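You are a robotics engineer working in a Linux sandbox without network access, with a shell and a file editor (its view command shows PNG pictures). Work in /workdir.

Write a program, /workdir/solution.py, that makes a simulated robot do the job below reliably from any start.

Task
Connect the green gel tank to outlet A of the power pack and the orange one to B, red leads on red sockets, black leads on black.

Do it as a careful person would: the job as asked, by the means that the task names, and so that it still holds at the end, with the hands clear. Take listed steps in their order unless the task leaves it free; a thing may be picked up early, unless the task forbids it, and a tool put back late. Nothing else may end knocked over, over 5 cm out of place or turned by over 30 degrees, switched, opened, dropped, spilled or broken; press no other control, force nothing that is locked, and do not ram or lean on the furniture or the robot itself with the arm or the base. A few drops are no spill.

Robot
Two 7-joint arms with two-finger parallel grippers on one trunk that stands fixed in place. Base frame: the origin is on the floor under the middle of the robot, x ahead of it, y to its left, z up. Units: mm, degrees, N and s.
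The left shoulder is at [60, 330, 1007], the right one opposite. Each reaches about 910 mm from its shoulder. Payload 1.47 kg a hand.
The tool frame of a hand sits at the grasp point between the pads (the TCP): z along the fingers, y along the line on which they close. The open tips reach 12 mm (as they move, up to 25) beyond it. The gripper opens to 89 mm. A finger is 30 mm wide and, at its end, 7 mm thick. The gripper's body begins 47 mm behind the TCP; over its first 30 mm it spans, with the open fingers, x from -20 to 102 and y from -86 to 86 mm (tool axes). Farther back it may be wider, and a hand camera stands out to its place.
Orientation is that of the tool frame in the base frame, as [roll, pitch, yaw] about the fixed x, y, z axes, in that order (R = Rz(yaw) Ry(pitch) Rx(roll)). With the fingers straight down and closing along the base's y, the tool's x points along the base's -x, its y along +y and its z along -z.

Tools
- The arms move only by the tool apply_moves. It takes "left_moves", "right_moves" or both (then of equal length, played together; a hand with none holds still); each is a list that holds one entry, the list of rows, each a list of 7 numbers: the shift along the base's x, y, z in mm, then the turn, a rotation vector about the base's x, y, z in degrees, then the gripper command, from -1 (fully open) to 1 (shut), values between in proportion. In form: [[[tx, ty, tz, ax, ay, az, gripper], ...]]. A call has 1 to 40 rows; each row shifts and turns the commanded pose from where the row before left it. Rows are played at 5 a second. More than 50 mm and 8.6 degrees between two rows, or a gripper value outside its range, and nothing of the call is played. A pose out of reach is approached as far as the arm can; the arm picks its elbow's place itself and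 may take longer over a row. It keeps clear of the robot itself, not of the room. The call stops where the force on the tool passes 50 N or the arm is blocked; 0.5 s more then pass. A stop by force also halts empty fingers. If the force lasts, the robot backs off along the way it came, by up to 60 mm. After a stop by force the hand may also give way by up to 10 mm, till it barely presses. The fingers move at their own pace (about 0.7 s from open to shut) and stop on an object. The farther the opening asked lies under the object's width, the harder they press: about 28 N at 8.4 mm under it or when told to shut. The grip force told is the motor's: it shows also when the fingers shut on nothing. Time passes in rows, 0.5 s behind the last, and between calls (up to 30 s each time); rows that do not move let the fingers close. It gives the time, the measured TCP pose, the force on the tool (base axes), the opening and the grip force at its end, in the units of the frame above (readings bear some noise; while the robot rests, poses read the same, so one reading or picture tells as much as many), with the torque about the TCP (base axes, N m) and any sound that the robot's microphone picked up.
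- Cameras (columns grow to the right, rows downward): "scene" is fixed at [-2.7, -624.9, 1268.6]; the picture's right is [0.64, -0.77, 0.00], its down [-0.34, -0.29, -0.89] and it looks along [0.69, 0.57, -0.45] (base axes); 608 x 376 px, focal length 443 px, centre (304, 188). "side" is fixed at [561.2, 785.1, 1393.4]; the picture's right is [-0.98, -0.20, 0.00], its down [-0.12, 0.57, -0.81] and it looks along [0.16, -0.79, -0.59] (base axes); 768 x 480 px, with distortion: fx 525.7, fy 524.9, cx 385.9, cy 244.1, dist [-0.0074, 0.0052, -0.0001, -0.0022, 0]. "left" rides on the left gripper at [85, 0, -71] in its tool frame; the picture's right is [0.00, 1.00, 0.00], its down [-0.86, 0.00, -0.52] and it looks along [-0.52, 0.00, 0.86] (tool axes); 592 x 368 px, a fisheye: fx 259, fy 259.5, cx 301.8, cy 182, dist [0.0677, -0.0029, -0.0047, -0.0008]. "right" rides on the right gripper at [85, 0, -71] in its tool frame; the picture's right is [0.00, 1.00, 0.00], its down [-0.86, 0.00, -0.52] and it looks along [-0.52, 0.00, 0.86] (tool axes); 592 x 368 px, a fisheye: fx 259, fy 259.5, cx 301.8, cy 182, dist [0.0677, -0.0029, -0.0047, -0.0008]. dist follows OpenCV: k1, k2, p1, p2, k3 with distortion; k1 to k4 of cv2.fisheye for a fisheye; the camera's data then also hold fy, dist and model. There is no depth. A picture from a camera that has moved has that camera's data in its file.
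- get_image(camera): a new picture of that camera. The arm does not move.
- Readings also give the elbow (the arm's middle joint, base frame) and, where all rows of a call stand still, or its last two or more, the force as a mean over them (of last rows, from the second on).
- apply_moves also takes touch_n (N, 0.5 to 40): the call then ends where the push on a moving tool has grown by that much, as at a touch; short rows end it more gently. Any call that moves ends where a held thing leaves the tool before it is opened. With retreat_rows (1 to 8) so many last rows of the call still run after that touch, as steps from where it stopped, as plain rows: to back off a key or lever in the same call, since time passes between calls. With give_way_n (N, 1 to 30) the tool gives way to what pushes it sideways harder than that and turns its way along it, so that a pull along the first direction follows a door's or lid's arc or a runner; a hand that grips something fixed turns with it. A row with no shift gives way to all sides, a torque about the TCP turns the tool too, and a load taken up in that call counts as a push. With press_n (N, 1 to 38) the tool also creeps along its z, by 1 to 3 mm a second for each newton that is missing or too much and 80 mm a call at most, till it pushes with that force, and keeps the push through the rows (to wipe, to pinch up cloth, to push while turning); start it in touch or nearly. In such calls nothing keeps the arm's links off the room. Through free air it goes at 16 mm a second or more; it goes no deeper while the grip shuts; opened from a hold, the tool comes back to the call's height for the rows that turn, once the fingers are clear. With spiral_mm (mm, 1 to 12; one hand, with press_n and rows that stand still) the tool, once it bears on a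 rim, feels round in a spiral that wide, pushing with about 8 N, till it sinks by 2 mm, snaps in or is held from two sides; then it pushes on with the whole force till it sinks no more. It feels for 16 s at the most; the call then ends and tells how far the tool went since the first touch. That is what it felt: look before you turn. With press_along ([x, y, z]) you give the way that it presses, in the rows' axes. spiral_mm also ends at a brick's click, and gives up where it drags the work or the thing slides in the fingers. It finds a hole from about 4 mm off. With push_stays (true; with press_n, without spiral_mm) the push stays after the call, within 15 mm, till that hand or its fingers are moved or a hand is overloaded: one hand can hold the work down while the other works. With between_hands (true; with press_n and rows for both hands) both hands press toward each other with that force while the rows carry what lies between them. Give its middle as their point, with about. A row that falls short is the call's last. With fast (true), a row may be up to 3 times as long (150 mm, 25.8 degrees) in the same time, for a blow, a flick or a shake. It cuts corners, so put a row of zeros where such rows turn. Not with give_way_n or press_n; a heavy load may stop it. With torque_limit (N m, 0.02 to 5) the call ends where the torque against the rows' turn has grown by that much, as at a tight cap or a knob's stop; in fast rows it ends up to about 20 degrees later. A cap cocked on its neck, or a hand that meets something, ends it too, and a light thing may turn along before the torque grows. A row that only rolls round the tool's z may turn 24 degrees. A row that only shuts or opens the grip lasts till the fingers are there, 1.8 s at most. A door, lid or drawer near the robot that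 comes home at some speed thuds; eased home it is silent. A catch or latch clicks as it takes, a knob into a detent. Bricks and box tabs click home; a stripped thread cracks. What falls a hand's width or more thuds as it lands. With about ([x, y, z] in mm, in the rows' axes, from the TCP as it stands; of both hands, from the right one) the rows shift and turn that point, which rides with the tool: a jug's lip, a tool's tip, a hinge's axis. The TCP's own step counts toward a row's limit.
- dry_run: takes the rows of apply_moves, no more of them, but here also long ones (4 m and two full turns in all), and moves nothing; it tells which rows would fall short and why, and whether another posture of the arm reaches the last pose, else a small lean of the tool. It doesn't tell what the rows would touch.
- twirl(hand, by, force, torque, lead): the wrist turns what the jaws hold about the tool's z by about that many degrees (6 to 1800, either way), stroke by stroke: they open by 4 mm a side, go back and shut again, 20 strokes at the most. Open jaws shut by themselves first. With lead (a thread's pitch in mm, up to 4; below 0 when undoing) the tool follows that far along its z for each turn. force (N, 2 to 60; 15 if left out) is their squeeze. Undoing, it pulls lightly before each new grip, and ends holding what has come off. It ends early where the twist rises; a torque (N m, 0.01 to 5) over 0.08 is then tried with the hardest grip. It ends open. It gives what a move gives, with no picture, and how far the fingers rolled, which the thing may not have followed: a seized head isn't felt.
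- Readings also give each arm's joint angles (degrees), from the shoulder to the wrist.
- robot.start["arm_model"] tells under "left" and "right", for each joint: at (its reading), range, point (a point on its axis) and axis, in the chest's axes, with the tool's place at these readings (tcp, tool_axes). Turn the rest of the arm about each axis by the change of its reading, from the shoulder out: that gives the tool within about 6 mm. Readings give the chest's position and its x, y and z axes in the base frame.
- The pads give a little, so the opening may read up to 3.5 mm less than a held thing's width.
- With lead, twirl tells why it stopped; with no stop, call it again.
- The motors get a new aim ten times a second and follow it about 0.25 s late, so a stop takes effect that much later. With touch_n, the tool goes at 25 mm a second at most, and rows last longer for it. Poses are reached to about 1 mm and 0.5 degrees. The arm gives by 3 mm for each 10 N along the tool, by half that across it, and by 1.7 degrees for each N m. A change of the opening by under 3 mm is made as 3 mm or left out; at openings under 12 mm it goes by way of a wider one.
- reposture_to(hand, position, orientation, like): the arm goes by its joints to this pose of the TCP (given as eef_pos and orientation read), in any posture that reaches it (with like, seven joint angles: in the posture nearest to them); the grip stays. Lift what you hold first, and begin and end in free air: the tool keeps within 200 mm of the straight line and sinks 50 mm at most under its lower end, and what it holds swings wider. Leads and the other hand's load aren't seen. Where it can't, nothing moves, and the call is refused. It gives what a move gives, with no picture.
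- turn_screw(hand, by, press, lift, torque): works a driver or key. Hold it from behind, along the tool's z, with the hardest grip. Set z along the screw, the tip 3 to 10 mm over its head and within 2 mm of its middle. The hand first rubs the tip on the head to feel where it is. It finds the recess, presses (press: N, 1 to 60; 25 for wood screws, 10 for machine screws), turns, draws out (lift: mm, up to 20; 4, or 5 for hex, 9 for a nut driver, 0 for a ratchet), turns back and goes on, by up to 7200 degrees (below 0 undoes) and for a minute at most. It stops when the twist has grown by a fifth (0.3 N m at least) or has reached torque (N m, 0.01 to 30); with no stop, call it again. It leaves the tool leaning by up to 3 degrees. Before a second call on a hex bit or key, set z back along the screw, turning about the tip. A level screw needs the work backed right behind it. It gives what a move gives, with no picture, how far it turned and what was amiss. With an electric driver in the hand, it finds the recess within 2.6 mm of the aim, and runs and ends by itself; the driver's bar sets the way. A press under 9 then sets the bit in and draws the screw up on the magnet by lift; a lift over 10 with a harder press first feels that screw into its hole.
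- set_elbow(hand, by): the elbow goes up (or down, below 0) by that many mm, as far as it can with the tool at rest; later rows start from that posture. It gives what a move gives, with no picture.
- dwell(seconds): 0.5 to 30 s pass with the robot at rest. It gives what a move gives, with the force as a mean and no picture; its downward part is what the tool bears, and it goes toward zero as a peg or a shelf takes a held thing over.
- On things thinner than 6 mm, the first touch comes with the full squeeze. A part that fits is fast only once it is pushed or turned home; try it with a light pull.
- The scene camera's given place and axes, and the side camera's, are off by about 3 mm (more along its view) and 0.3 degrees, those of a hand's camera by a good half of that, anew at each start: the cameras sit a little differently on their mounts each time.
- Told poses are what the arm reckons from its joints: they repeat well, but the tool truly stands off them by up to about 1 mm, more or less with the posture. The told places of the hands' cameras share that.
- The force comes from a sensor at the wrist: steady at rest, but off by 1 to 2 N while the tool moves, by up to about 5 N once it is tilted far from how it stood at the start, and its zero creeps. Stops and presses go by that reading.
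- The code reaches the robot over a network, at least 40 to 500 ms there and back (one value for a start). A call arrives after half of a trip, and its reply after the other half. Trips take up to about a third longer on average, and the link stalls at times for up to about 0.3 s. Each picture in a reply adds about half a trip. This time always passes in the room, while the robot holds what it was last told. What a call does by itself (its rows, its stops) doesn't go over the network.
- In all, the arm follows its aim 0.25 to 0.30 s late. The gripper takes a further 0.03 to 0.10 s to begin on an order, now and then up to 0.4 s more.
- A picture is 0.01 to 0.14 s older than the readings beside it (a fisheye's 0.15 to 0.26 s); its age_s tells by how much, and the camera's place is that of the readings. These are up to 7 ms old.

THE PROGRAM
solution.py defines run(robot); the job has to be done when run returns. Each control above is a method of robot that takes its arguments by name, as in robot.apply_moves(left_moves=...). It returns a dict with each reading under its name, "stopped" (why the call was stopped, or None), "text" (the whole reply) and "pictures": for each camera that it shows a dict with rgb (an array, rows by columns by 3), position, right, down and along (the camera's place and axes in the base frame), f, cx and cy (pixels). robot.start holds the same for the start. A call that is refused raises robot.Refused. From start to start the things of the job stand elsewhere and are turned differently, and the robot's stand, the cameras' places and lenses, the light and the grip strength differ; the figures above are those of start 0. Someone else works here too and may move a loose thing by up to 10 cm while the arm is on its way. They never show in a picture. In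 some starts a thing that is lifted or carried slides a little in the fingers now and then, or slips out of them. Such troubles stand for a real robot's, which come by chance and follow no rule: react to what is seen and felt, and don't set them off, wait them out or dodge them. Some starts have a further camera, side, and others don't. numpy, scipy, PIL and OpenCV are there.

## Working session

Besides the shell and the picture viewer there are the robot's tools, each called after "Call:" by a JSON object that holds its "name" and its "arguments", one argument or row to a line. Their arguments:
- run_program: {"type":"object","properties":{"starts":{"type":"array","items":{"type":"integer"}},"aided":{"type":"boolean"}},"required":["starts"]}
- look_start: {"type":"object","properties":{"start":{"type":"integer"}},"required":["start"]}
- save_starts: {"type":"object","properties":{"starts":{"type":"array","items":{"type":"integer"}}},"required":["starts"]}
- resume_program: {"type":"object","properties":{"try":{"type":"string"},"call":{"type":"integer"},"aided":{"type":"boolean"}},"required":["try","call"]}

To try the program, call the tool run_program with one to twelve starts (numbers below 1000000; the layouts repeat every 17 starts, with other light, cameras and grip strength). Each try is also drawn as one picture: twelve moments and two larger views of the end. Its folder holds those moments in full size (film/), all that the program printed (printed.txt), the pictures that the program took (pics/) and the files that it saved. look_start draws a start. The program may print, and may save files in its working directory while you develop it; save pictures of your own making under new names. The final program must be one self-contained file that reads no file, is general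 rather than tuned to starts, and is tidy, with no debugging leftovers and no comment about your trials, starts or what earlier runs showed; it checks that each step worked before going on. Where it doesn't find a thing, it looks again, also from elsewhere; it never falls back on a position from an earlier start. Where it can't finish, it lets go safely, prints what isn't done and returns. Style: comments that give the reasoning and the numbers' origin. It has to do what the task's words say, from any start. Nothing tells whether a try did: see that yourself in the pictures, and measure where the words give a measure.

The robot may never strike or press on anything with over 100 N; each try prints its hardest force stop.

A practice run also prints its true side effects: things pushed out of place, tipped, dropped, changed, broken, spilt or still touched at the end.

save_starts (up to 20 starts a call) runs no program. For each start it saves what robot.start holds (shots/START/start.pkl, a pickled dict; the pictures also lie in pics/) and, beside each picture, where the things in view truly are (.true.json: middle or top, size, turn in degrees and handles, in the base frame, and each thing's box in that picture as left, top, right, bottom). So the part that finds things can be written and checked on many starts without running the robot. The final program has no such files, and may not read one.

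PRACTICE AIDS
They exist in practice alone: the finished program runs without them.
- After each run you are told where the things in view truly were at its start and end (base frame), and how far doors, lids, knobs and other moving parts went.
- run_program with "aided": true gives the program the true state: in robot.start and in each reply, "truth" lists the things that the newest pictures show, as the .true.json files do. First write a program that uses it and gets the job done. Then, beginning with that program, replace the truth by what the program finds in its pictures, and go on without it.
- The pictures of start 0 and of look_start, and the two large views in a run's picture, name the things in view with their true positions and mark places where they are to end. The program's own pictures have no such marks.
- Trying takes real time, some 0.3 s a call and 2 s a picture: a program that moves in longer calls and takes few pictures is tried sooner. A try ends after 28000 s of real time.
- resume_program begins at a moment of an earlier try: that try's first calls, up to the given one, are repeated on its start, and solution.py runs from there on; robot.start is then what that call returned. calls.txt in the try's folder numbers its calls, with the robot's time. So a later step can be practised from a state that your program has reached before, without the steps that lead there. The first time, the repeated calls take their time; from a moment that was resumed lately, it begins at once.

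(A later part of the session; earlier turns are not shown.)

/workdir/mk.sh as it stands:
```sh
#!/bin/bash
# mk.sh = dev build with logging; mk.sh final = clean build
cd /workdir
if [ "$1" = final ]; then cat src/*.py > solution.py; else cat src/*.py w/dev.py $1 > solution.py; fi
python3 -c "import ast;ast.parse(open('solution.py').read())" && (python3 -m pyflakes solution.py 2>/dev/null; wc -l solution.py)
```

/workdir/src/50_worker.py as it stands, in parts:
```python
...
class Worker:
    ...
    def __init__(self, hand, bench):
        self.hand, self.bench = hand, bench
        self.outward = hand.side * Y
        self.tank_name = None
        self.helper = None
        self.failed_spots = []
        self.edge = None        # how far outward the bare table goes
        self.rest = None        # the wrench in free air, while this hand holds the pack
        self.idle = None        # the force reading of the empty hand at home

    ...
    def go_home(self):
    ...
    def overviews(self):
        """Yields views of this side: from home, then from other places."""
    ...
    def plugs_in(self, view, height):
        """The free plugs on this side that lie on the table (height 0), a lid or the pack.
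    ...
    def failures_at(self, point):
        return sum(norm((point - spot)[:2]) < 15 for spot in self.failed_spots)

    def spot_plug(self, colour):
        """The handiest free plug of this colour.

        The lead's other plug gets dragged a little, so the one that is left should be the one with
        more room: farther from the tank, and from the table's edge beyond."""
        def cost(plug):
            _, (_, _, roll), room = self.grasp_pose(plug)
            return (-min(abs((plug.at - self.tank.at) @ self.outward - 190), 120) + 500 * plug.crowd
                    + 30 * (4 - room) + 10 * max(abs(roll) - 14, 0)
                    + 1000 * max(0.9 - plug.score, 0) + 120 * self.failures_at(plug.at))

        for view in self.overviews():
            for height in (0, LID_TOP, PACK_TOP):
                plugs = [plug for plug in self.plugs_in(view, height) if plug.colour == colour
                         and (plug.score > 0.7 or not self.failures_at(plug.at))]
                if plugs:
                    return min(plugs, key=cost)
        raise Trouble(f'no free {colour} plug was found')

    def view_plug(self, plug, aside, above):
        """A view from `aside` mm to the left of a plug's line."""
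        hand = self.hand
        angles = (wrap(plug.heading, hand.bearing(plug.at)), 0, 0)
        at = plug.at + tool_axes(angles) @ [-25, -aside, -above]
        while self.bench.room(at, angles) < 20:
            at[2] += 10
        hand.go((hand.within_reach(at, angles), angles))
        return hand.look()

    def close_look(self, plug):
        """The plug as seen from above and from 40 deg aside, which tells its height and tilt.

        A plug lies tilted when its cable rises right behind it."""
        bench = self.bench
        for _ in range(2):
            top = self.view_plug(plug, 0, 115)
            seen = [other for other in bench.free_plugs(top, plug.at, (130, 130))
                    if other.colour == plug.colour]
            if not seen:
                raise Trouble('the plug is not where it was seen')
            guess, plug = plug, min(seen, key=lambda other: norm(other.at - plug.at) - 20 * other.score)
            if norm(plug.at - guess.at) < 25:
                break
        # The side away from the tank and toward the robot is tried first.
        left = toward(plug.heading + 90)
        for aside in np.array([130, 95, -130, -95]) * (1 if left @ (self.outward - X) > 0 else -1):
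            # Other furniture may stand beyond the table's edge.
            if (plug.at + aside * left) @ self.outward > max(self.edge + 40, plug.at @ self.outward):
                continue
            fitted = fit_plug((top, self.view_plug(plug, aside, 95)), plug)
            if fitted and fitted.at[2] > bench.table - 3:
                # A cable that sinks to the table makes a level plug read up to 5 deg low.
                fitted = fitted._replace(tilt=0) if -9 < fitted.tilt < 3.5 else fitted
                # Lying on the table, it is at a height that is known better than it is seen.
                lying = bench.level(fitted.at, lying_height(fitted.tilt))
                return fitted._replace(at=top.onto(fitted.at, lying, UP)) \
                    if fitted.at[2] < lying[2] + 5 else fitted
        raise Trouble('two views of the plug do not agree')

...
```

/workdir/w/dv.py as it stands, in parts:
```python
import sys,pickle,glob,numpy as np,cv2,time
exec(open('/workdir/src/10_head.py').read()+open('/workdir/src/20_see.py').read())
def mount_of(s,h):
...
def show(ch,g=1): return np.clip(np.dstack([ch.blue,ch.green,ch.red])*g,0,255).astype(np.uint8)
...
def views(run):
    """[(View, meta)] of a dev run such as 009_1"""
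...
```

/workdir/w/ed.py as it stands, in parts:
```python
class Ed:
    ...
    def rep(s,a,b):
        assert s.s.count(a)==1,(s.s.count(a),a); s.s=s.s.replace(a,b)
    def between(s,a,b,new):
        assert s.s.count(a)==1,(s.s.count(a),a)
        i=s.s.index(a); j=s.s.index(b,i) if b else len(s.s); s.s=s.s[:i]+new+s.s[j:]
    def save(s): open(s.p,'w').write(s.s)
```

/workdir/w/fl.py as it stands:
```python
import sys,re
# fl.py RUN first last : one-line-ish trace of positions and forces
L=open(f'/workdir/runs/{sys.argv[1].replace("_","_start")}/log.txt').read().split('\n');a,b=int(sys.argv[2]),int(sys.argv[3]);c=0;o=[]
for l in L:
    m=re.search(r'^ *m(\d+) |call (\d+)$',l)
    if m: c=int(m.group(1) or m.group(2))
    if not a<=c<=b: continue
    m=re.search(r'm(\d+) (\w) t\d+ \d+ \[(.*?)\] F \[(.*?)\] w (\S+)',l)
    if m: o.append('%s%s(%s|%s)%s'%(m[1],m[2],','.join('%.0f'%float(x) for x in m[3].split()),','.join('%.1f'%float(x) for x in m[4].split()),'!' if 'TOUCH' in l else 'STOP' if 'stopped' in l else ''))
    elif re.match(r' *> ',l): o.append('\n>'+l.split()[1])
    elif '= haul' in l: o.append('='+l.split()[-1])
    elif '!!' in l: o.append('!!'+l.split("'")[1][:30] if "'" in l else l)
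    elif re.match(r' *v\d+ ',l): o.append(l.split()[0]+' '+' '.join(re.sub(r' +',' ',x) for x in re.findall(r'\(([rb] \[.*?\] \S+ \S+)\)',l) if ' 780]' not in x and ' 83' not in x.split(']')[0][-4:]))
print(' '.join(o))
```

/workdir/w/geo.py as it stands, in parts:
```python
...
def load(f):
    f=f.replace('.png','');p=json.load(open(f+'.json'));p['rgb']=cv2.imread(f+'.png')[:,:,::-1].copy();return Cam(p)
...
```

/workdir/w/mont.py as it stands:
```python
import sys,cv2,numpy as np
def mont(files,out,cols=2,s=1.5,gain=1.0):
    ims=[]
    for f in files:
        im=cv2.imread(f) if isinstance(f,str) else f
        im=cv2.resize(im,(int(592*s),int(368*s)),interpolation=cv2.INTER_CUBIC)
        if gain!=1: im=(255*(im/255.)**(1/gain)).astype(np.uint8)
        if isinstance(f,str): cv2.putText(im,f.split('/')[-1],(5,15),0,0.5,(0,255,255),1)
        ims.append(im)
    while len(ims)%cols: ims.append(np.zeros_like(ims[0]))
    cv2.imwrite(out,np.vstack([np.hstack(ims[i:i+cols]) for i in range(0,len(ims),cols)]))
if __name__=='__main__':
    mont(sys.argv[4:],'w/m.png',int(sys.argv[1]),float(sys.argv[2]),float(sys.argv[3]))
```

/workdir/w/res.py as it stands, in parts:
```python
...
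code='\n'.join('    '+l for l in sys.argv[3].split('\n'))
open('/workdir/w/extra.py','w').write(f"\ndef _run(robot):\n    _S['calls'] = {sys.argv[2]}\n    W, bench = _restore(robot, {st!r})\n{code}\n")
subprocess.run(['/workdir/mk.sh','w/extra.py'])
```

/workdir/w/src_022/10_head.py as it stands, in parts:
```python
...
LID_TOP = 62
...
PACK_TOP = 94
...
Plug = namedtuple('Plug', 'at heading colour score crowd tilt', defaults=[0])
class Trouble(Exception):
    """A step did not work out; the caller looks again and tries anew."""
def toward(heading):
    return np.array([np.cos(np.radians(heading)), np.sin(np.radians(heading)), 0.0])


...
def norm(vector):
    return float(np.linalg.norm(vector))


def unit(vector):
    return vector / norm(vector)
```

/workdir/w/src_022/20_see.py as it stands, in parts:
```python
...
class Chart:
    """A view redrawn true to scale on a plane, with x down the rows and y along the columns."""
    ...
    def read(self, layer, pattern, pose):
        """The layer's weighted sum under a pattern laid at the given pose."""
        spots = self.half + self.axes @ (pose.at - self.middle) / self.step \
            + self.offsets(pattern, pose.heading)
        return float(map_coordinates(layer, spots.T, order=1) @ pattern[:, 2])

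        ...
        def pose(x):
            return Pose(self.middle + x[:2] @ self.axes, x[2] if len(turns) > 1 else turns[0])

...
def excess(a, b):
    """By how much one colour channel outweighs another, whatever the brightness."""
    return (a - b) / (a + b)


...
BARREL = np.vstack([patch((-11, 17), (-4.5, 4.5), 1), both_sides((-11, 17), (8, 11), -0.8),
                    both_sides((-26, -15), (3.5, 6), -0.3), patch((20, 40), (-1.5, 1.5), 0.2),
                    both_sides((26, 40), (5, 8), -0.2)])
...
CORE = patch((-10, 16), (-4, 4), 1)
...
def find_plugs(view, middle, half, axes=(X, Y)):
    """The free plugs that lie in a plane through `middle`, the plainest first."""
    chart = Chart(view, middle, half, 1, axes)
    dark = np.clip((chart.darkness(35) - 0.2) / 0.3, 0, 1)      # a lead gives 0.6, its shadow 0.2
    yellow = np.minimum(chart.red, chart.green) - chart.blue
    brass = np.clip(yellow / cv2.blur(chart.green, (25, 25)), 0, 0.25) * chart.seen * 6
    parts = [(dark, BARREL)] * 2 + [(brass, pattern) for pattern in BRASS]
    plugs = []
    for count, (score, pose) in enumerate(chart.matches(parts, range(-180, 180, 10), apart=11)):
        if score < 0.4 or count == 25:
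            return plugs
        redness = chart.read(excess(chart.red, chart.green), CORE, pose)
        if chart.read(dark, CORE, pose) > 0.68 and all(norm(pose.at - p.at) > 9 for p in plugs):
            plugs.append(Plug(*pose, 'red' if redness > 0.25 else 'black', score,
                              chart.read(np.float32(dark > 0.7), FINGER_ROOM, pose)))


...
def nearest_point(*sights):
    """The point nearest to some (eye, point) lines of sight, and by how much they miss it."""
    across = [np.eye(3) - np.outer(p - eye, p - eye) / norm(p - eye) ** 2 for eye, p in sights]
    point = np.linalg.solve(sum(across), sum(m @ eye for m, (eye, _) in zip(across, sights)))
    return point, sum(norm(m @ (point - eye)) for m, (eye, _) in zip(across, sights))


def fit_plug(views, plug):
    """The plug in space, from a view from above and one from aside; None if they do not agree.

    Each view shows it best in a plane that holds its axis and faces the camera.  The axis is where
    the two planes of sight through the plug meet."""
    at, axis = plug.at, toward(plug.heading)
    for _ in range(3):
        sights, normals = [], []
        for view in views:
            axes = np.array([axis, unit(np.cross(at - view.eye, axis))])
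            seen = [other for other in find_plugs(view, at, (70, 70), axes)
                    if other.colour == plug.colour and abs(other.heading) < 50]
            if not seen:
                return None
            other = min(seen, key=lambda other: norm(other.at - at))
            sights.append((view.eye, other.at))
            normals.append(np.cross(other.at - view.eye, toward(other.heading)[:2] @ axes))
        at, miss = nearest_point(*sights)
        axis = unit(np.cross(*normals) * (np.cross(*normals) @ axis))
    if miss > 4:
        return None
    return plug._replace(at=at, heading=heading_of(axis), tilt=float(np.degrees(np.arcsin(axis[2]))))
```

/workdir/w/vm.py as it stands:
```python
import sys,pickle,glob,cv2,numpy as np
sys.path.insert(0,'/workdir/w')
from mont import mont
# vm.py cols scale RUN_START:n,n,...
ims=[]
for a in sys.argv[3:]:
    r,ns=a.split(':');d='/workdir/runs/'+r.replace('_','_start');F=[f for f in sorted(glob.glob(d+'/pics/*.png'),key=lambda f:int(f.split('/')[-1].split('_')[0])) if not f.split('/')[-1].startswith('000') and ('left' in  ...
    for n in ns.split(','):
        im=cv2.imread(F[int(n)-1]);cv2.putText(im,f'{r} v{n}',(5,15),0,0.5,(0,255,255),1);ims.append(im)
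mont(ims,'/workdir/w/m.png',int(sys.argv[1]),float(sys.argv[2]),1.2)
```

```bash
cd /workdir && cat > /tmp/e4.py <<'E'
import sys; sys.path.insert(0,'/workdir/w')
from ed import Ed
e=Ed('20_see.py')
e.rep('''        if score < 0.4 or count == 25:
            return plugs
        redness = chart.read(excess(chart.red, chart.green), CORE, pose)
        if chart.read(dark, CORE, pose) > 0.68 and all(norm(pose.at - p.at) > 9 for p in plugs):
''','''        if score < 0.2 or count == 40:
            return plugs
        # A pin that points down looks dull, but a clear barrel, which gives 1.1, makes up for it.
        score = max(score, chart.read(dark, BARREL, pose) - 0.5)
        redness = chart.read(excess(chart.red, chart.green), CORE, pose)
        if score > 0.4 and chart.read(dark, CORE, pose) > 0.68 \\
                and all(norm(pose.at - p.at) > 9 for p in plugs):
''')
e.rep('"""The free plugs that lie in a plane through `middle`, the plainest first."""','"""The free plugs that lie in a plane through `middle`."""')
e.save()
e=Ed('50_worker.py')
e.between('''        for view in self.overviews():
            for height in (0, LID_TOP, PACK_TOP):''','    def view_plug','''        found = []
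        for view in self.overviews():
            for height in (0, LID_TOP, PACK_TOP):
                found += [plug for plug in self.plugs_in(view, height) if plug.colour == colour]
                if any(plug.score > 0.7 and not self.failures_at(plug.at) for plug in found):
                    return min(found, key=cost)
        self.go_home()
        if not found:
            raise Trouble(f'no free {colour} plug was found')
        return min(found, key=cost)

''')
e.rep('''        self.failed_spots = []
        for _ in range(4):''','''        self.failed_spots = []
        for _ in range(5):''')
e.save()
E
python3 /tmp/e4.py; python3 w/res.py 022_68002 200 "
W[0].connect(Socket('green','black',True))
next(W[0].overviews())
print(sorted(map(tuple,bench.seated)))"
```

```text
1558 solution.py
```

Call:
{"name": "resume_program", "arguments": {
  "try": "022_start68002",
  "call": 200,
  "aided": true
}}

```text
start 68002: the program ran to its end; ended at 707 s after 93 calls; force stops 0; side effects: none; picture: runs/023_start68002/film.png
truly, at the start (base frame, mm): red lead middle [787.0, 304.0, 743.0]; red banana plug middle [637.0, 260.0, 746.0], turned -83.0 degrees; red banana plug middle [636.0, 300.0, 746.0], turned -87.0 degrees; black lead middle [728.0, 312.0, 744.0]; black banana plug middle [575.0, 343.0, 746.0], turned -112.0 degrees; black banana plug middle [593.0, 387.0, 746.0], turned -110.0 degrees; black lead middle [777.0, -348.0, 742.0]; black banana plug middle [640.0, -276.0, 746.0], turned -109.0 degrees; black banana plug middle [625.0, -318.0, 746.0], turned -109.0 degrees; red lead middle [710.0, -502.0, 727.0]; red banana plug middle [588.0, -416.0, 746.0], turned -121.0 degrees; red banana plug middle [565.0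, -455.0, 746.0], turned -121.0 degrees; electrophoresis tank middle [666.0, -187.0, 780.0], turned -179.0 degrees; gel power pack middle [727.0, -13.0, 787.0], turned -88.0 degrees; electrophoresis tank middle [671.0, 157.0, 780.0], turned -179.0 degrees
truly, at the end (base frame, mm): red lead middle [595.0, 155.0, 836.0]; red banana plug middle [596.0, 155.0, 834.0], turned -152.0 degrees; red banana plug middle [638.0, 9.0, 780.0], turned 93.0 degrees; black lead middle [630.0, 158.0, 863.0]; black banana plug middle [745.0, 159.0, 835.0], turned -29.0 degrees; black banana plug middle [636.0, 51.0, 780.0], turned 92.0 degrees; black lead middle [777.0, -348.0, 742.0]; black banana plug middle [640.0, -276.0, 746.0], turned -109.0 degrees; black banana plug middle [625.0, -318.0, 746.0], turned -109.0 degrees; red lead middle [710.0, -502.0, 727.0]; red banana plug middle [588.0, -416.0, 746.0], turned -121.0 degrees; red banana plug middle [565.0, -455.0, 746.0], turned -121.0 degrees; electrophoresis tank middle [666.0, -187.0, 780.0], turned -179.0 degrees; electrophoresis tank middle [670.0, 157.0, 780.0], turned -179.0 degrees; gel power pack middle [727.0, -13.0, 787.0], turned -88.0 degrees
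black socket of outlet A: the plug sits badly in the fingers
[('green', 'black', False), ('green', 'black', True), ('green', 'red', False), ('green', 'red', True)]
```

```bash
cd /workdir && python3 w/fl.py 023_68002 200 262 | cut -c1-900; grep -n "fit_plug\|find_tip\|< spot" runs/023_start68002/log.txt | head -8 | cut -c1-220; python3 w/vm.py 2 1.0 023_68002:5,6,7,8,9,16
```

```text
>connect 
>spot_plug v1 b [698 266 757] 157 56 202l(690,347,1030|0.2,-0.1,0.0) v2 b [698 266 757] 157 56 204l(519,407,1031|0.1,-0.3,-0.1) v3 b [698 266 757] 157 56 206l(560,137,1031|0.1,-0.5,-0.1) v4 b [698 266 757] 157 56 208l(549,307,1030|0.1,-0.5,0.0) 
>pick_up 
>close_look 209l(713,282,861|-0.1,-0.3,-0.1) v5 b [698 266 757] 157 56 211l(621,374,842|0.0,-0.3,-0.1) v6 b [698 266 757] 157 56 
>grasp 
>straddle 213l(694,264,841|-0.1,-0.2,0.1) 214l(694,264,796|-0.1,-0.4,-0.2) 215l(694,263,780|0.1,-0.5,0.0) 216l(696,264,767|-0.3,-0.2,0.4)! 217l(696,264,767|0.0,-0.2,-0.1) 218l(684,253,806|0.3,-0.1,-0.3) v7 b [686 256 797] 154 56 !!the plug sits badly in the fin 
>recover 
>lay_out 220l(684,253,911|-0.2,-0.3,-0.7) 221l(609,309,931|-0.1,-0.9,-0.8) 222l(550,307,950|0.3,-1.2,-0.8) =True v8 b [549 307 941] -68 36 224l(745,325,841|-0.8,-0.6,-0.3)! 225l(745,325,841|-0.8,-0.7,-0.3) 226l(735,330,846|-0.5,-0.6,-0.2) 227l(735,330,846|-0.5,-0.7,-0.3) 228l(748,324,841|-0.9,-1.0,-0.1) =True 229l(748,324,790|-0.7,-0.8,0.3) 230l(619,324,786|-0.1,0.0,-0.1) 
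>let_go 231l(619,324,786|0.0,-0.3,-0.1) 232l(619,324,767|0.3,-0.2,0.0)! 233l(619,324,767|0.0,-0.1,0.2) 234l(620,325,816|-0.2,-0.2,0.0) 235l(548,306,1031|0.1,-0.2,0.3) 
>spot_plug v9 b [625 307 746] -82 90 
>pick_up 
>close_look 237l(602,303,861|0.0,-0.3,0.5) v10 b [625 307 746] -82 90 239l(587,432,842|-0.1,-0.4,0.0) v11 b [625 307 746] -82 90 
>grasp 
>straddle 241l(630,305,840|-0.1,-0.3,0.0) 242l(630,306,795|0.1,-0.4,0.1) 243l(630,306,780|0.0,-0.2,0.3) 244l(630,306,766|-0.2,-0.2,0.3)! 245l(630,306,766|-0.1,-0.3,0.1) 246l(646,307,806|-0.1,-0.2,0.0) v12 b [640 307 786] -84 90 
>lift_off 248l(675,307,850|-0.1,-0.3,-0.2) =True 
>carry_to_pack 249l(764,291,930|-2.0,-1.2,-0.9) 
>hoist 250l(784,290,941|-2.3,-1.2,-1.0) 251l(784,290,1078|-1.3,-0.7,-1.0)! 252l(784,290,1077|-1.2,-0.7,-1.0) 253l(795,294,1078|-1.5,-0.9,-1.5) 254l(795,295,1078|-1.6,-0.9,-1.4) 255l(784,291,1111|-1.4,-1.2,-1.7) =True 256l(575,229,1080|0.3,-0.2,-0.3) =True 257l(576,232,1061|0.1,-0.3,0.1) 258l(560,50,930|-0.1,0.1,0.1) =True 
>approach v13 b [565 51 909] 93 90 b [ 640 -276 746] -109 90 b [ 625 -318 746] -109 90 r [ 588 -416 746] -121 90 r [ 565 -455 746] -121 90 260l(574,49,930|-0.3,-0.2,0.0) 261l(574,49,802|0.0,-0.2,0.9) 262l(595,50,802|-0.4,-0.6,0.5) v14 b [600 51 782] 92 90 b [ 640 -276 746] -109 90 b [ 625 -318 746] -109 90
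31: < spot_plug ([696.8 262.7 746.5] -130.45 black 0.67 0.00 0)
39:   = fit_plug (v5 v6) ([700.8 268.2 746.5] -132.35 black 0.67 0.00 0) -> ([701.1 268.6 740.9] -132.35 black 0.67 0.00 -3.83)
51:   = find_tip v7 [-35.5  0.  20.6] 9 -> (0.01 [-30.2 -1.1 20.6] 1.50)
83: < spot_plug ([626.5 305.5 746.5] 6.37 black 1.00 0.00 0)
91:   = fit_plug (v10 v11) ([624.3 304.9 746.5] 5.58 black 0.95 0.00 0) -> ([622.4 304.7 741.5] 5.57 black 0.95 0.00 -3.81)
103:   = find_tip v12 [-35.5  0.  19.8] 9 -> (0.15 [-31.6 -0.1 19.8] 10.25)
132:  = find_tip v14 [-31.6 -0.1 19.8] 8 -> (0.17 [-33.8  0.2 19.8] 10.25)Traceback (most recent call last):
  File "/workdir/w/vm.py", line 9, in <module>
    im=cv2.imread(F[int(n)-1]);cv2.putText(im,f'{r} v{n}',(5,15),0,0.5,(0,255,255),1);ims.append(im)
                  ~^^^^^^^^^^
IndexError: list index out of range
```

```bash
cd /workdir && cat > /tmp/t3.py <<'E'
import sys; sys.path.insert(0,'/workdir/w')
exec(open('/workdir/w/dv.py').read())
get,M=views('023_68002')
vs=[get(n)[0] for n in (5,6)]
plug=Plug(np.array([700.8,268.2,746.5]),-132.35,'black',0.67,0)
at, axis = plug.at, toward(plug.heading); ims=[]
for it in range(3):
    sights, normals = [], []
    for view in vs:
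        axes = np.array([axis, unit(np.cross(at - view.eye, axis))])
        seen = [o for o in find_plugs(view, at, (70, 70), axes)]
        print([(o.at.round(1),round(o.heading),o.colour,round(o.score,2)) for o in seen])
        ims.append(cv2.resize(show(Chart(view,at,(70,70),1,axes),1.3),None,fx=1.4,fy=1.4))
        other = min(seen, key=lambda other: norm(other.at - at))
        sights.append((view.eye, other.at))
        normals.append(np.cross(other.at - view.eye, toward(other.heading)[:2] @ axes))
    at, miss = nearest_point(*sights)
    axis = unit(np.cross(*normals) * (np.cross(*normals) @ axis)); print(at,miss,axis)
cv2.imwrite('/workdir/w/m.png',np.vstack([np.hstack(ims),cv2.resize(np.hstack([np.uint8(np.clip(v.rgb[:,:,::-1],0,255)) for v in vs]),(np.hstack(ims).shape[1],368))]))
E
python3 /tmp/t3.py
```

```text
[(array([700.7, 268.3, 746.5]), 1, 'black', 0.67)]
[(array([703.8, 264.6, 750.1]), -28, 'black', 0.62), (array([697.2, 268.8, 744.1]), 3, 'black', 0.47)]
[701.07430333 268.78722953 740.74006405] 2.7092606939744934 [-0.67915532 -0.7308145  -0.0682511 ]
[(array([701.9, 269.4, 740.8]), -1, 'black', 0.67)]
[(array([706.9, 263.8, 746.4]), -32, 'black', 0.64), (array([699.5, 267.5, 740.4]), 1, 'black', 0.46)]
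[700.94376138 268.39804617 740.30327618] 2.9458380852229924 [-0.67064365 -0.73549554 -0.09635044]
[(array([702.3, 269.9, 740.5]), 0, 'black', 0.68)]
[(array([707.3, 263.8, 746.1]), -32, 'black', 0.62), (array([700.3, 267.6, 740.3]), -1, 'black', 0.47)]
[701.14629351 268.63494885 740.90045676] 2.8902796188089885 [-0.67215067 -0.73741092 -0.06662291]
```

View /workdir/w/m.png

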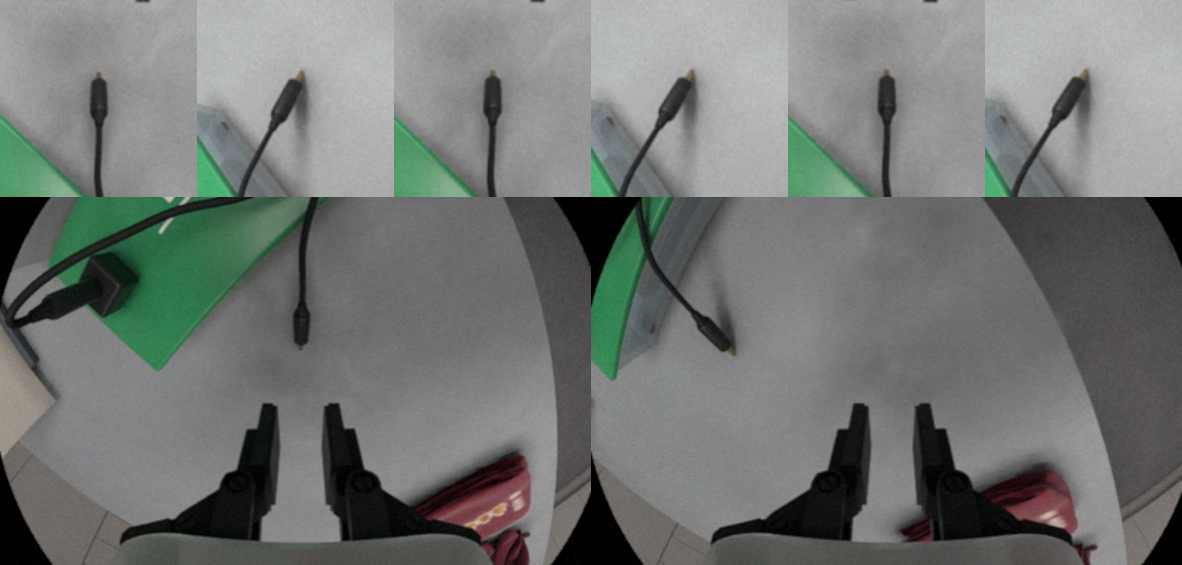

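```bash
cd /workdir && cat > /tmp/e5.py <<'E'
import sys; sys.path.insert(0,'/workdir/w')
from ed import Ed
e=Ed('20_see.py')
e.rep('''def fit_plug(views, plug):''','''def same_plug(plugs, at):
    """The one that is meant at this place; a plug's shadow may lie nearer, but it scores less."""
    return min(plugs, key=lambda plug: norm(plug.at - at) - 25 * plug.score)


def fit_plug(views, plug):''')
e.rep("other = min(seen, key=lambda other: norm(other.at - at))","other = same_plug(seen, at)")
e.save()
e=Ed('50_worker.py')
e.rep("min(seen, key=lambda other: norm(other.at - plug.at) - 20 * other.score)","same_plug(seen, plug.at)")
e.save()
E
python3 /tmp/e5.py; cat > /tmp/t4.py <<'E'
import sys; sys.path.insert(0,'/workdir/w')
exec(open('/workdir/w/dv.py').read())
get,M=views('023_68002')
print(fit_plug([get(n)[0] for n in (5,6)],Plug(np.array([700.8,268.2,746.5]),-132.35,'black',0.67,0)))
# things that jump
import os
for d in sorted(glob.glob('/workdir/runs/0[12]*_start*')):
    if not os.path.exists(d+'/views.pkl') or d.split('/')[-1][:3] not in ('013','014','017','022'): continue
    M=pickle.load(open(d+'/views.pkl','rb')); first={}; out=[]
    for m in M:
        for t in m['truth'] or []:
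            n=t['name']
            if 'plug' in n or 'lead' in n: continue
            c=np.array(t['centre'],float); k=(n,c[1]>-20 if 'tank' in n else 0)
            if sum(u['name']==n for u in m['truth'])>1 and 'tank' not in n: continue
            if k in first and norm(first[k]-c)>20 and ('tank' in n or 'pack' in n or 'card' in n or 'shirt' in n): out.append((n,m['call'],(c-first[k]).round().tolist()))
            first[k]=c
    # plugs of the right side before the right hand has begun
    ref=None
    for m in M:
        P=[np.array(t['centre'],float) for t in m['truth'] or [] if 'plug' in t['name']]
        if m['n']<=2: ref=(ref or [])+P
        elif m['n']<=11:
            for p in P:
                if min(norm(p-q) for q in ref)>15: out.append(('plug',m['n'],p.round().tolist()))
    if out: print(d.split('/')[-1],out[:4])
E
python3 /tmp/t4.py | cut -c1-260
```

```text
Plug(at=array([702.00013472, 269.56776576, 753.90754045]), heading=-132.45173929349286, colour='black', score=0.67, crowd=0, tilt=35.13941725479627)
013_start25 [('electrophoresis tank', 37, [-24.0, 28.0, -1.0]), ('electrophoresis tank', 266, [-16.0, -20.0, -1.0])]
013_start31 [('electrophoresis tank', 36, [-15.0, 22.0, -1.0])]
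013_start32 [('electrophoresis tank', 276, [12.0, -1.0, -17.0])]
013_start33 [('electrophoresis tank', 260, [-10.0, -18.0, -1.0])]
017_start51015 [('electrophoresis tank', 268, [-29.0, -4.0, 0.0])]
```

```bash
cd /workdir && cat w/ez.py; python3 w/ez.py 022 | cut -c1-250 | head -40; grep -h "^ *e[0-9]" runs/022_*/log.txt | cut -c1-170 | head -40
```

```text
import sys,re,glob,numpy as np,collections
sys.path.insert(0,'/workdir/w'); from el import *
D=collections.defaultdict(list)
for f in sorted(sum((glob.glob(f'/workdir/runs/{p}_*/log.txt') for p in sys.argv[1:]),[])):
    stack=[]
    for l in open(f):
        ind=len(l)-len(l.lstrip())
        if re.match(r' *> ',l): stack=[s for s in stack if s[0]<ind]+[(ind,l.split()[1])]
        m=re.search(r'm(\d+) (\w) t\d+ (\d+) \[(.*?)\] F \[(.*?)\] w (\S+).*J \[(.*?)\]',l)
        if m:
            st=[s for s in stack if s[0]<ind]; q=np.array(m[7].split(),float)
            P=chain(M['left' if m[2]=='l' else 'right'],q)[0]
            D[st[-1][1] if st else '-'].append((P[3][2],f.split('/')[3][9:],m[1],P[3],q))
for k,v in D.items():
    z=np.array([x[0] for x in v]); b=min(v,key=lambda x:x[0])
    print('%-13s n=%4d z p2 %4d p10 %4d p50 %4d | min'%(k,len(v),*np.percentile(z,[2,10,50])),re.sub(r'[ .]+',' ',str(b[1:]).replace('array','').replace(',','')))
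-             n= 122 z p2 1246 p10 1260 p50 1302 | min ('68001' '2' ([ -91 -196 1226 ]) ([-36 -52 22 135 17 94 159 ]))
feel_height   n=  36 z p2 1155 p10 1160 p50 1177 | min ('68004' '19' ([ 295 -223 1155 ]) ([26 50 -7 61 6 69 19 ]))
size_up       n=   1 z p2 1303 p10 1303 p50 1303 | min ('68000' '22' ([ 46 354 1303 ]) ([ 23 -14 -18 128 -8 46 10 ]))
spot_plug     n=  18 z p2 1275 p10 1276 p50 1302 | min ('68013' '380' ([ 189 -349 1274 ]) ([-12 16 9 94 -1 51 -4 ]))
close_look    n= 204 z p2 1181 p10 1213 p50 1259 | min ('68001' '410' ([ 325 -415 1113 ]) ([-23 60 28 46 -25 78 -80 ]))
straddle      n= 407 z p2 1137 p10 1189 p50 1228 | min ('68013' '321' ([ 354 -346 1050 ]) ([ -6 72 16 23 -16 104 -2 ]))
grasp         n= 236 z p2 1150 p10 1189 p50 1221 | min ('68001' '418' ([ 341 -409 1068 ]) ([-20 69 25 46 -25 67 -76 ]))
lift_off      n=  73 z p2 1120 p10 1177 p50 1216 | min ('68001' '421' ([ 332 -395 1107 ]) ([-18 61 25 46 -24 74 -75 ]))
come_over     n= 280 z p2 1134 p10 1162 p50 1245 | min ('68001' '267' ([ 297 -492 1084 ]) ([-41 67 39 45 21 84 -36 ]))
approach      n= 277 z p2 1163 p10 1177 p50 1222 | min ('68001' '116' ([ 288 186 1134 ]) ([ 29 55 17 64 -16 64 -135 ]))
enter         n= 647 z p2 1139 p10 1154 p50 1194 | min ('68001' '123' ([ 299 175 1095 ]) ([ 30 63 16 49 -16 70 -138 ]))
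push_home     n= 894 z p2 1101 p10 1143 p50 1183 | min ('68001' '137' ([ 300 163 1060 ]) ([ 32 70 16 37 -16 75 -139 ]))
connect       n=  97 z p2 1125 p10 1141 p50 1181 | min ('68001' '138' ([ 300 163 1060 ]) ([ 32 70 16 36 -16 75 -139 ]))
withdraw      n= 285 z p2 1152 p10 1172 p50 1231 | min ('68001' '142' ([ 298 169 1085 ]) ([ 31 65 17 38 -15 78 -139 ]))
carry_to_pack n= 218 z p2 1142 p10 1160 p50 1275 | min ('68013' '401' ([ 333 -353 1123 ]) ([-10 58 28 42 -26 74 9 ]))
hoist         n= 110 z p2 1137 p10 1146 p50 1194 | min ('68013' '402' ([ 331 -353 1128 ]) ([-10 57 28 43 -26 69 9 ]))
hold_pack     n= 240 z p2 1103 p10 1149 p50 1171 | min ('68001' '441' ([ 327 239 1101 ]) ([ 13 63 33 61 -18 25 -22 ]))
release_pack  n= 144 z p2 1103 p10 1152 p50 1180 | min ('68001' '460' ([ 327 239 1101 ]) ([ 13 63 33 61 -17 25 -22 ]))
draw_out      n= 486 z p2 1118 p10 1132 p50 1188 | min ('85015' '260' ([ 339 -305 1108 ]) ([ 6 60 -5 45 3 55 3 ]))
lay_out       n=   6 z p2 1129 p10 1138 p50 1237 | min ('68002' '147' ([ 332 328 1127 ]) ([ 0 56 2 63 -2 62 2 ]))
let_go        n=  15 z p2 1146 p10 1197 p50 1234 | min ('68013' '322' ([ 332 -338 1127 ]) ([ -1 56 -4 44 1 100 -7 ]))
recover       n=  11 z p2 1303 p10 1303 p50 1304 | min ('68002' '264' ([ 49 305 1303 ]) ([-20 -13 22 126 5 46 -1 ]))
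unhook        n=  24 z p2 1099 p10 1102 p50 1129 | min ('85015' '266' ([ 266 135 1098 ]) ([ 39 63 25 52 -56 59 79 ]))
    e158 [ 275.1 477.9 1150.1] [ 285.  426. 1175.8] [734.8 284.7 919.5] [-28 46 25 77 45 65 -44] None
    e161 [ 251.9 487.8 1171. ] [ 268.  422. 1198.1] [735.3 284. 919.9] [ -28  40  18  99  94  63 -131] None
    e262 [ 278.1 -447.1 1172. ] [ 286. -422.1 1177.1] [ 725.1 -336.2 919.7] [-24 45 11 74 52 74 -48] None
   e144 [ 277.1 190.1 1154.9] [ 277.1 190.1 1154.9] [603.2 -85.2 940.3] [ 29  51  18  48 -14  83 -139] None
    e162 [ 293.9 411. 1171.9] [ 294.8 360.9 1187.1] [743.4 179.2 921.7] [-10 43 13 79 58 60 -44] None
    e166 [ 299.1 365. 1181.2] [ 288.2 301. 1195.9] [742.3 69.6 926.1] [  6  40  3  98 125  61 -149] None
   e246 [ 287.  202. 1151.1] [ 287.  202. 1151.1] [624.7 -56.5 940.8] [ 25  52  21  47 -17  84 -140] None
    e268 [ 296.1 -493.9 1083.3] [ 298.8 -489.1 1087. ] [ 740.9 -446.5 920.6] [-39 66 34 45 26 84 -37] None
    e270 [ 249. -518.1 1137.9] [ 269.1 -482. 1155. ] [ 739.6 -446.7 919.8] [-40 51 20 73 58 70 -82] None
    e272 [ 254. -511. 1143.] [ 265. -491.1 1149.9] [ 740.2 -446.5 920.5] [ -42  52  19  80  77  74 -121] None
    e274 [ 265. -466. 1175.1] [ 273.9 -442.9 1181.1] [ 740.4 -335.6 927.6] [ -31  44  15  94  94  72 -138] None
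   e121 [ 290.  266. 1184.9] [ 282. 255. 1190.] [629.4  7.7 940.5] [ 12  43  29  64 -20  78 -139] None
    e170 [ 283.1 440.1 1171.2] [ 287.  421.2 1176.9] [735. 286.3 921.1] [-26 46 21 76 48 67 -45] None
    e173 [ 255.1 475.1 1179.1] [ 265.1 434. 1196. ] [734.3 285.3 920.5] [ -32  41  23  99  92  61 -131] None
    e285 [ 271. -486.2 1148.1] [ 284.1 -435.1 1173. ] [ 730.5 -314.9 920.9] [-30 47 23 75 45 69 -44] None
    e288 [ 246.1 -491. 1174.2] [ 273.9 -406. 1200.1] [ 731.7 -314.5 921.3] [ -20  40  4  98  97  72 -129] None
    e153 [ 273.8 443. 1180.2] [ 278.  425.8 1184.9] [723.8 292.7 920.7] [-29 44 23 80 46 66 -45] None
    e156 [ 249.1 475.8 1185. ] [ 259. 438. 1201.] [724.1 292. 920.6] [ -34  40  24 101  91  62 -132] None
    e257 [ 275. -461. 1165.] [ 291.3 -404.9 1180.1] [ 728.7 -318.7 921.4] [-19 44  5 75 57 75 -49] None
    e170 [ 277.1 455. 1168.9] [ 275.9 455.2 1168.9] [713.8 383.4 920.8] [-34 47 19 72 45 76 -48] None
    e173 [ 234.  501. 1176.9] [ 257.9 450.2 1193.9] [712.8 381.8 921.5] [ -34  41  12  96  88  74 -128] None
    e271 [ 273.9 -452.1 1174.1] [ 282. -384.8 1198.1] [ 725.3 -234.4 920.7] [-17 40 14 83 56 64 -47] None
   e350 [ 285. -205.1 1155.8] [ 285.1 -204. 1156.2] [627.5 47.6 940.7] [ 26  50  17  48 -13  83 -140] None
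    e310 [ 270.9 -469.1 1165. ] [ 274. -458.9 1168.8] [ 722.6 -341.2 919.2] [-37 48 30 76 38 68 -43] None
    e313 [ 229.1 -523.9 1156.2] [ 256.9 -453.9 1192.9] [ 723.3 -341.5 921.3] [ -37  42  22  97  87  66 -130] None
    e46 [ 288.  415.1 1178. ] [ 288.  415.1 1178. ] [733.2 291.7 920.1] [-24 45 17 76 50 69 -46] None
    e50 [ 272.8 436.9 1185. ] [ 275.  396. 1201.9] [731.4 181.1 931.2] [ -22  40  23 103 107  60 -148] None
    e283 [ 298.2 -449. 1140.9] [ 303.9 -428.1 1146.9] [ 752.1 -335.  919.9] [-25 52 14 64 48 75 -43] None
    e285 [ 272. -443.9 1181.8] [ 282.2 -411.1 1187.1] [ 752.3 -335.8 919. ] [-21 43  6 84 75 66 -87] None
    e285 [ 293.2 -446.1 1152. ] [ 297. -429.1 1156.8] [ 748.2 -318.4 919.9] [-26 50 19 68 46 71 -43] None
    e287 [ 267.1 -448.8 1184.9] [ 272.1 -428. 1191. ] [ 748.5 -318.4 920.5] [-29 42 19 87 69 59 -86] None
    e289 [ 268. -456.9 1177.1] [ 276.1 -432. 1183.9] [ 748.1 -318.  919.7] [ -29  44  16  93  91  66 -128] None
    e171 [ 273.8 447.9 1176.9] [ 276.  439. 1180.9] [724.4 288.6 919.9] [-33 45 30 80 42 63 -43] None
    e174 [ 240.1 505.9 1167. ] [ 259.1 434. 1201.9] [723.4 288.9 920.6] [ -33  39  22 101  92  62 -132] None
    e271 [ 286. -477.1 1133. ] [ 300.9 -417. 1158. ] [ 749.7 -314.5 920.5] [-22 50 13 68 50 73 -44] None
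    e274 [ 266. -462.2 1176.1] [ 270.9 -446.9 1180.9] [ 748.7 -312.3 919.6] [ -34  45  24  93  88  62 -128] None
    e276 [ 282.1 -420.9 1182.9] [ 284. -405. 1189.] [ 748.5 -202.1 926.4] [ -24  43  23  98 104  60 -146] None
    e145 [ 268.1 446.1 1185.9] [ 270.9 374.9 1211.9] [712. 167.4 923.2] [ -16  37  17 108 112  64 -151] None
    e289 [ 291.9 -462.9 1136.8] [ 304.1 -418. 1153.2] [ 752. -322.5 921. ] [-22 51 12 65 51 75 -44] None
    e291 [ 272.9 -433. 1186.7] [ 273.9 -433.1 1187. ] [ 752.1 -323.3 919.7] [-30 43 21 86 68 59 -85] None
```

```bash
cd /workdir && ./mk.sh; rm -rf w/src_024; cp -r src w/src_024; python3 -c "
print([(s,s%17) for s in [102002,119002,102001,119001,102012,102016,102003,102005,102006,102009,102010,102011]])"
```

```text
1555 solution.py
[(102002, 2), (119002, 2), (102001, 1), (119001, 1), (102012, 12), (102016, 16), (102003, 3), (102005, 5), (102006, 6), (102009, 9), (102010, 10), (102011, 11)]
```

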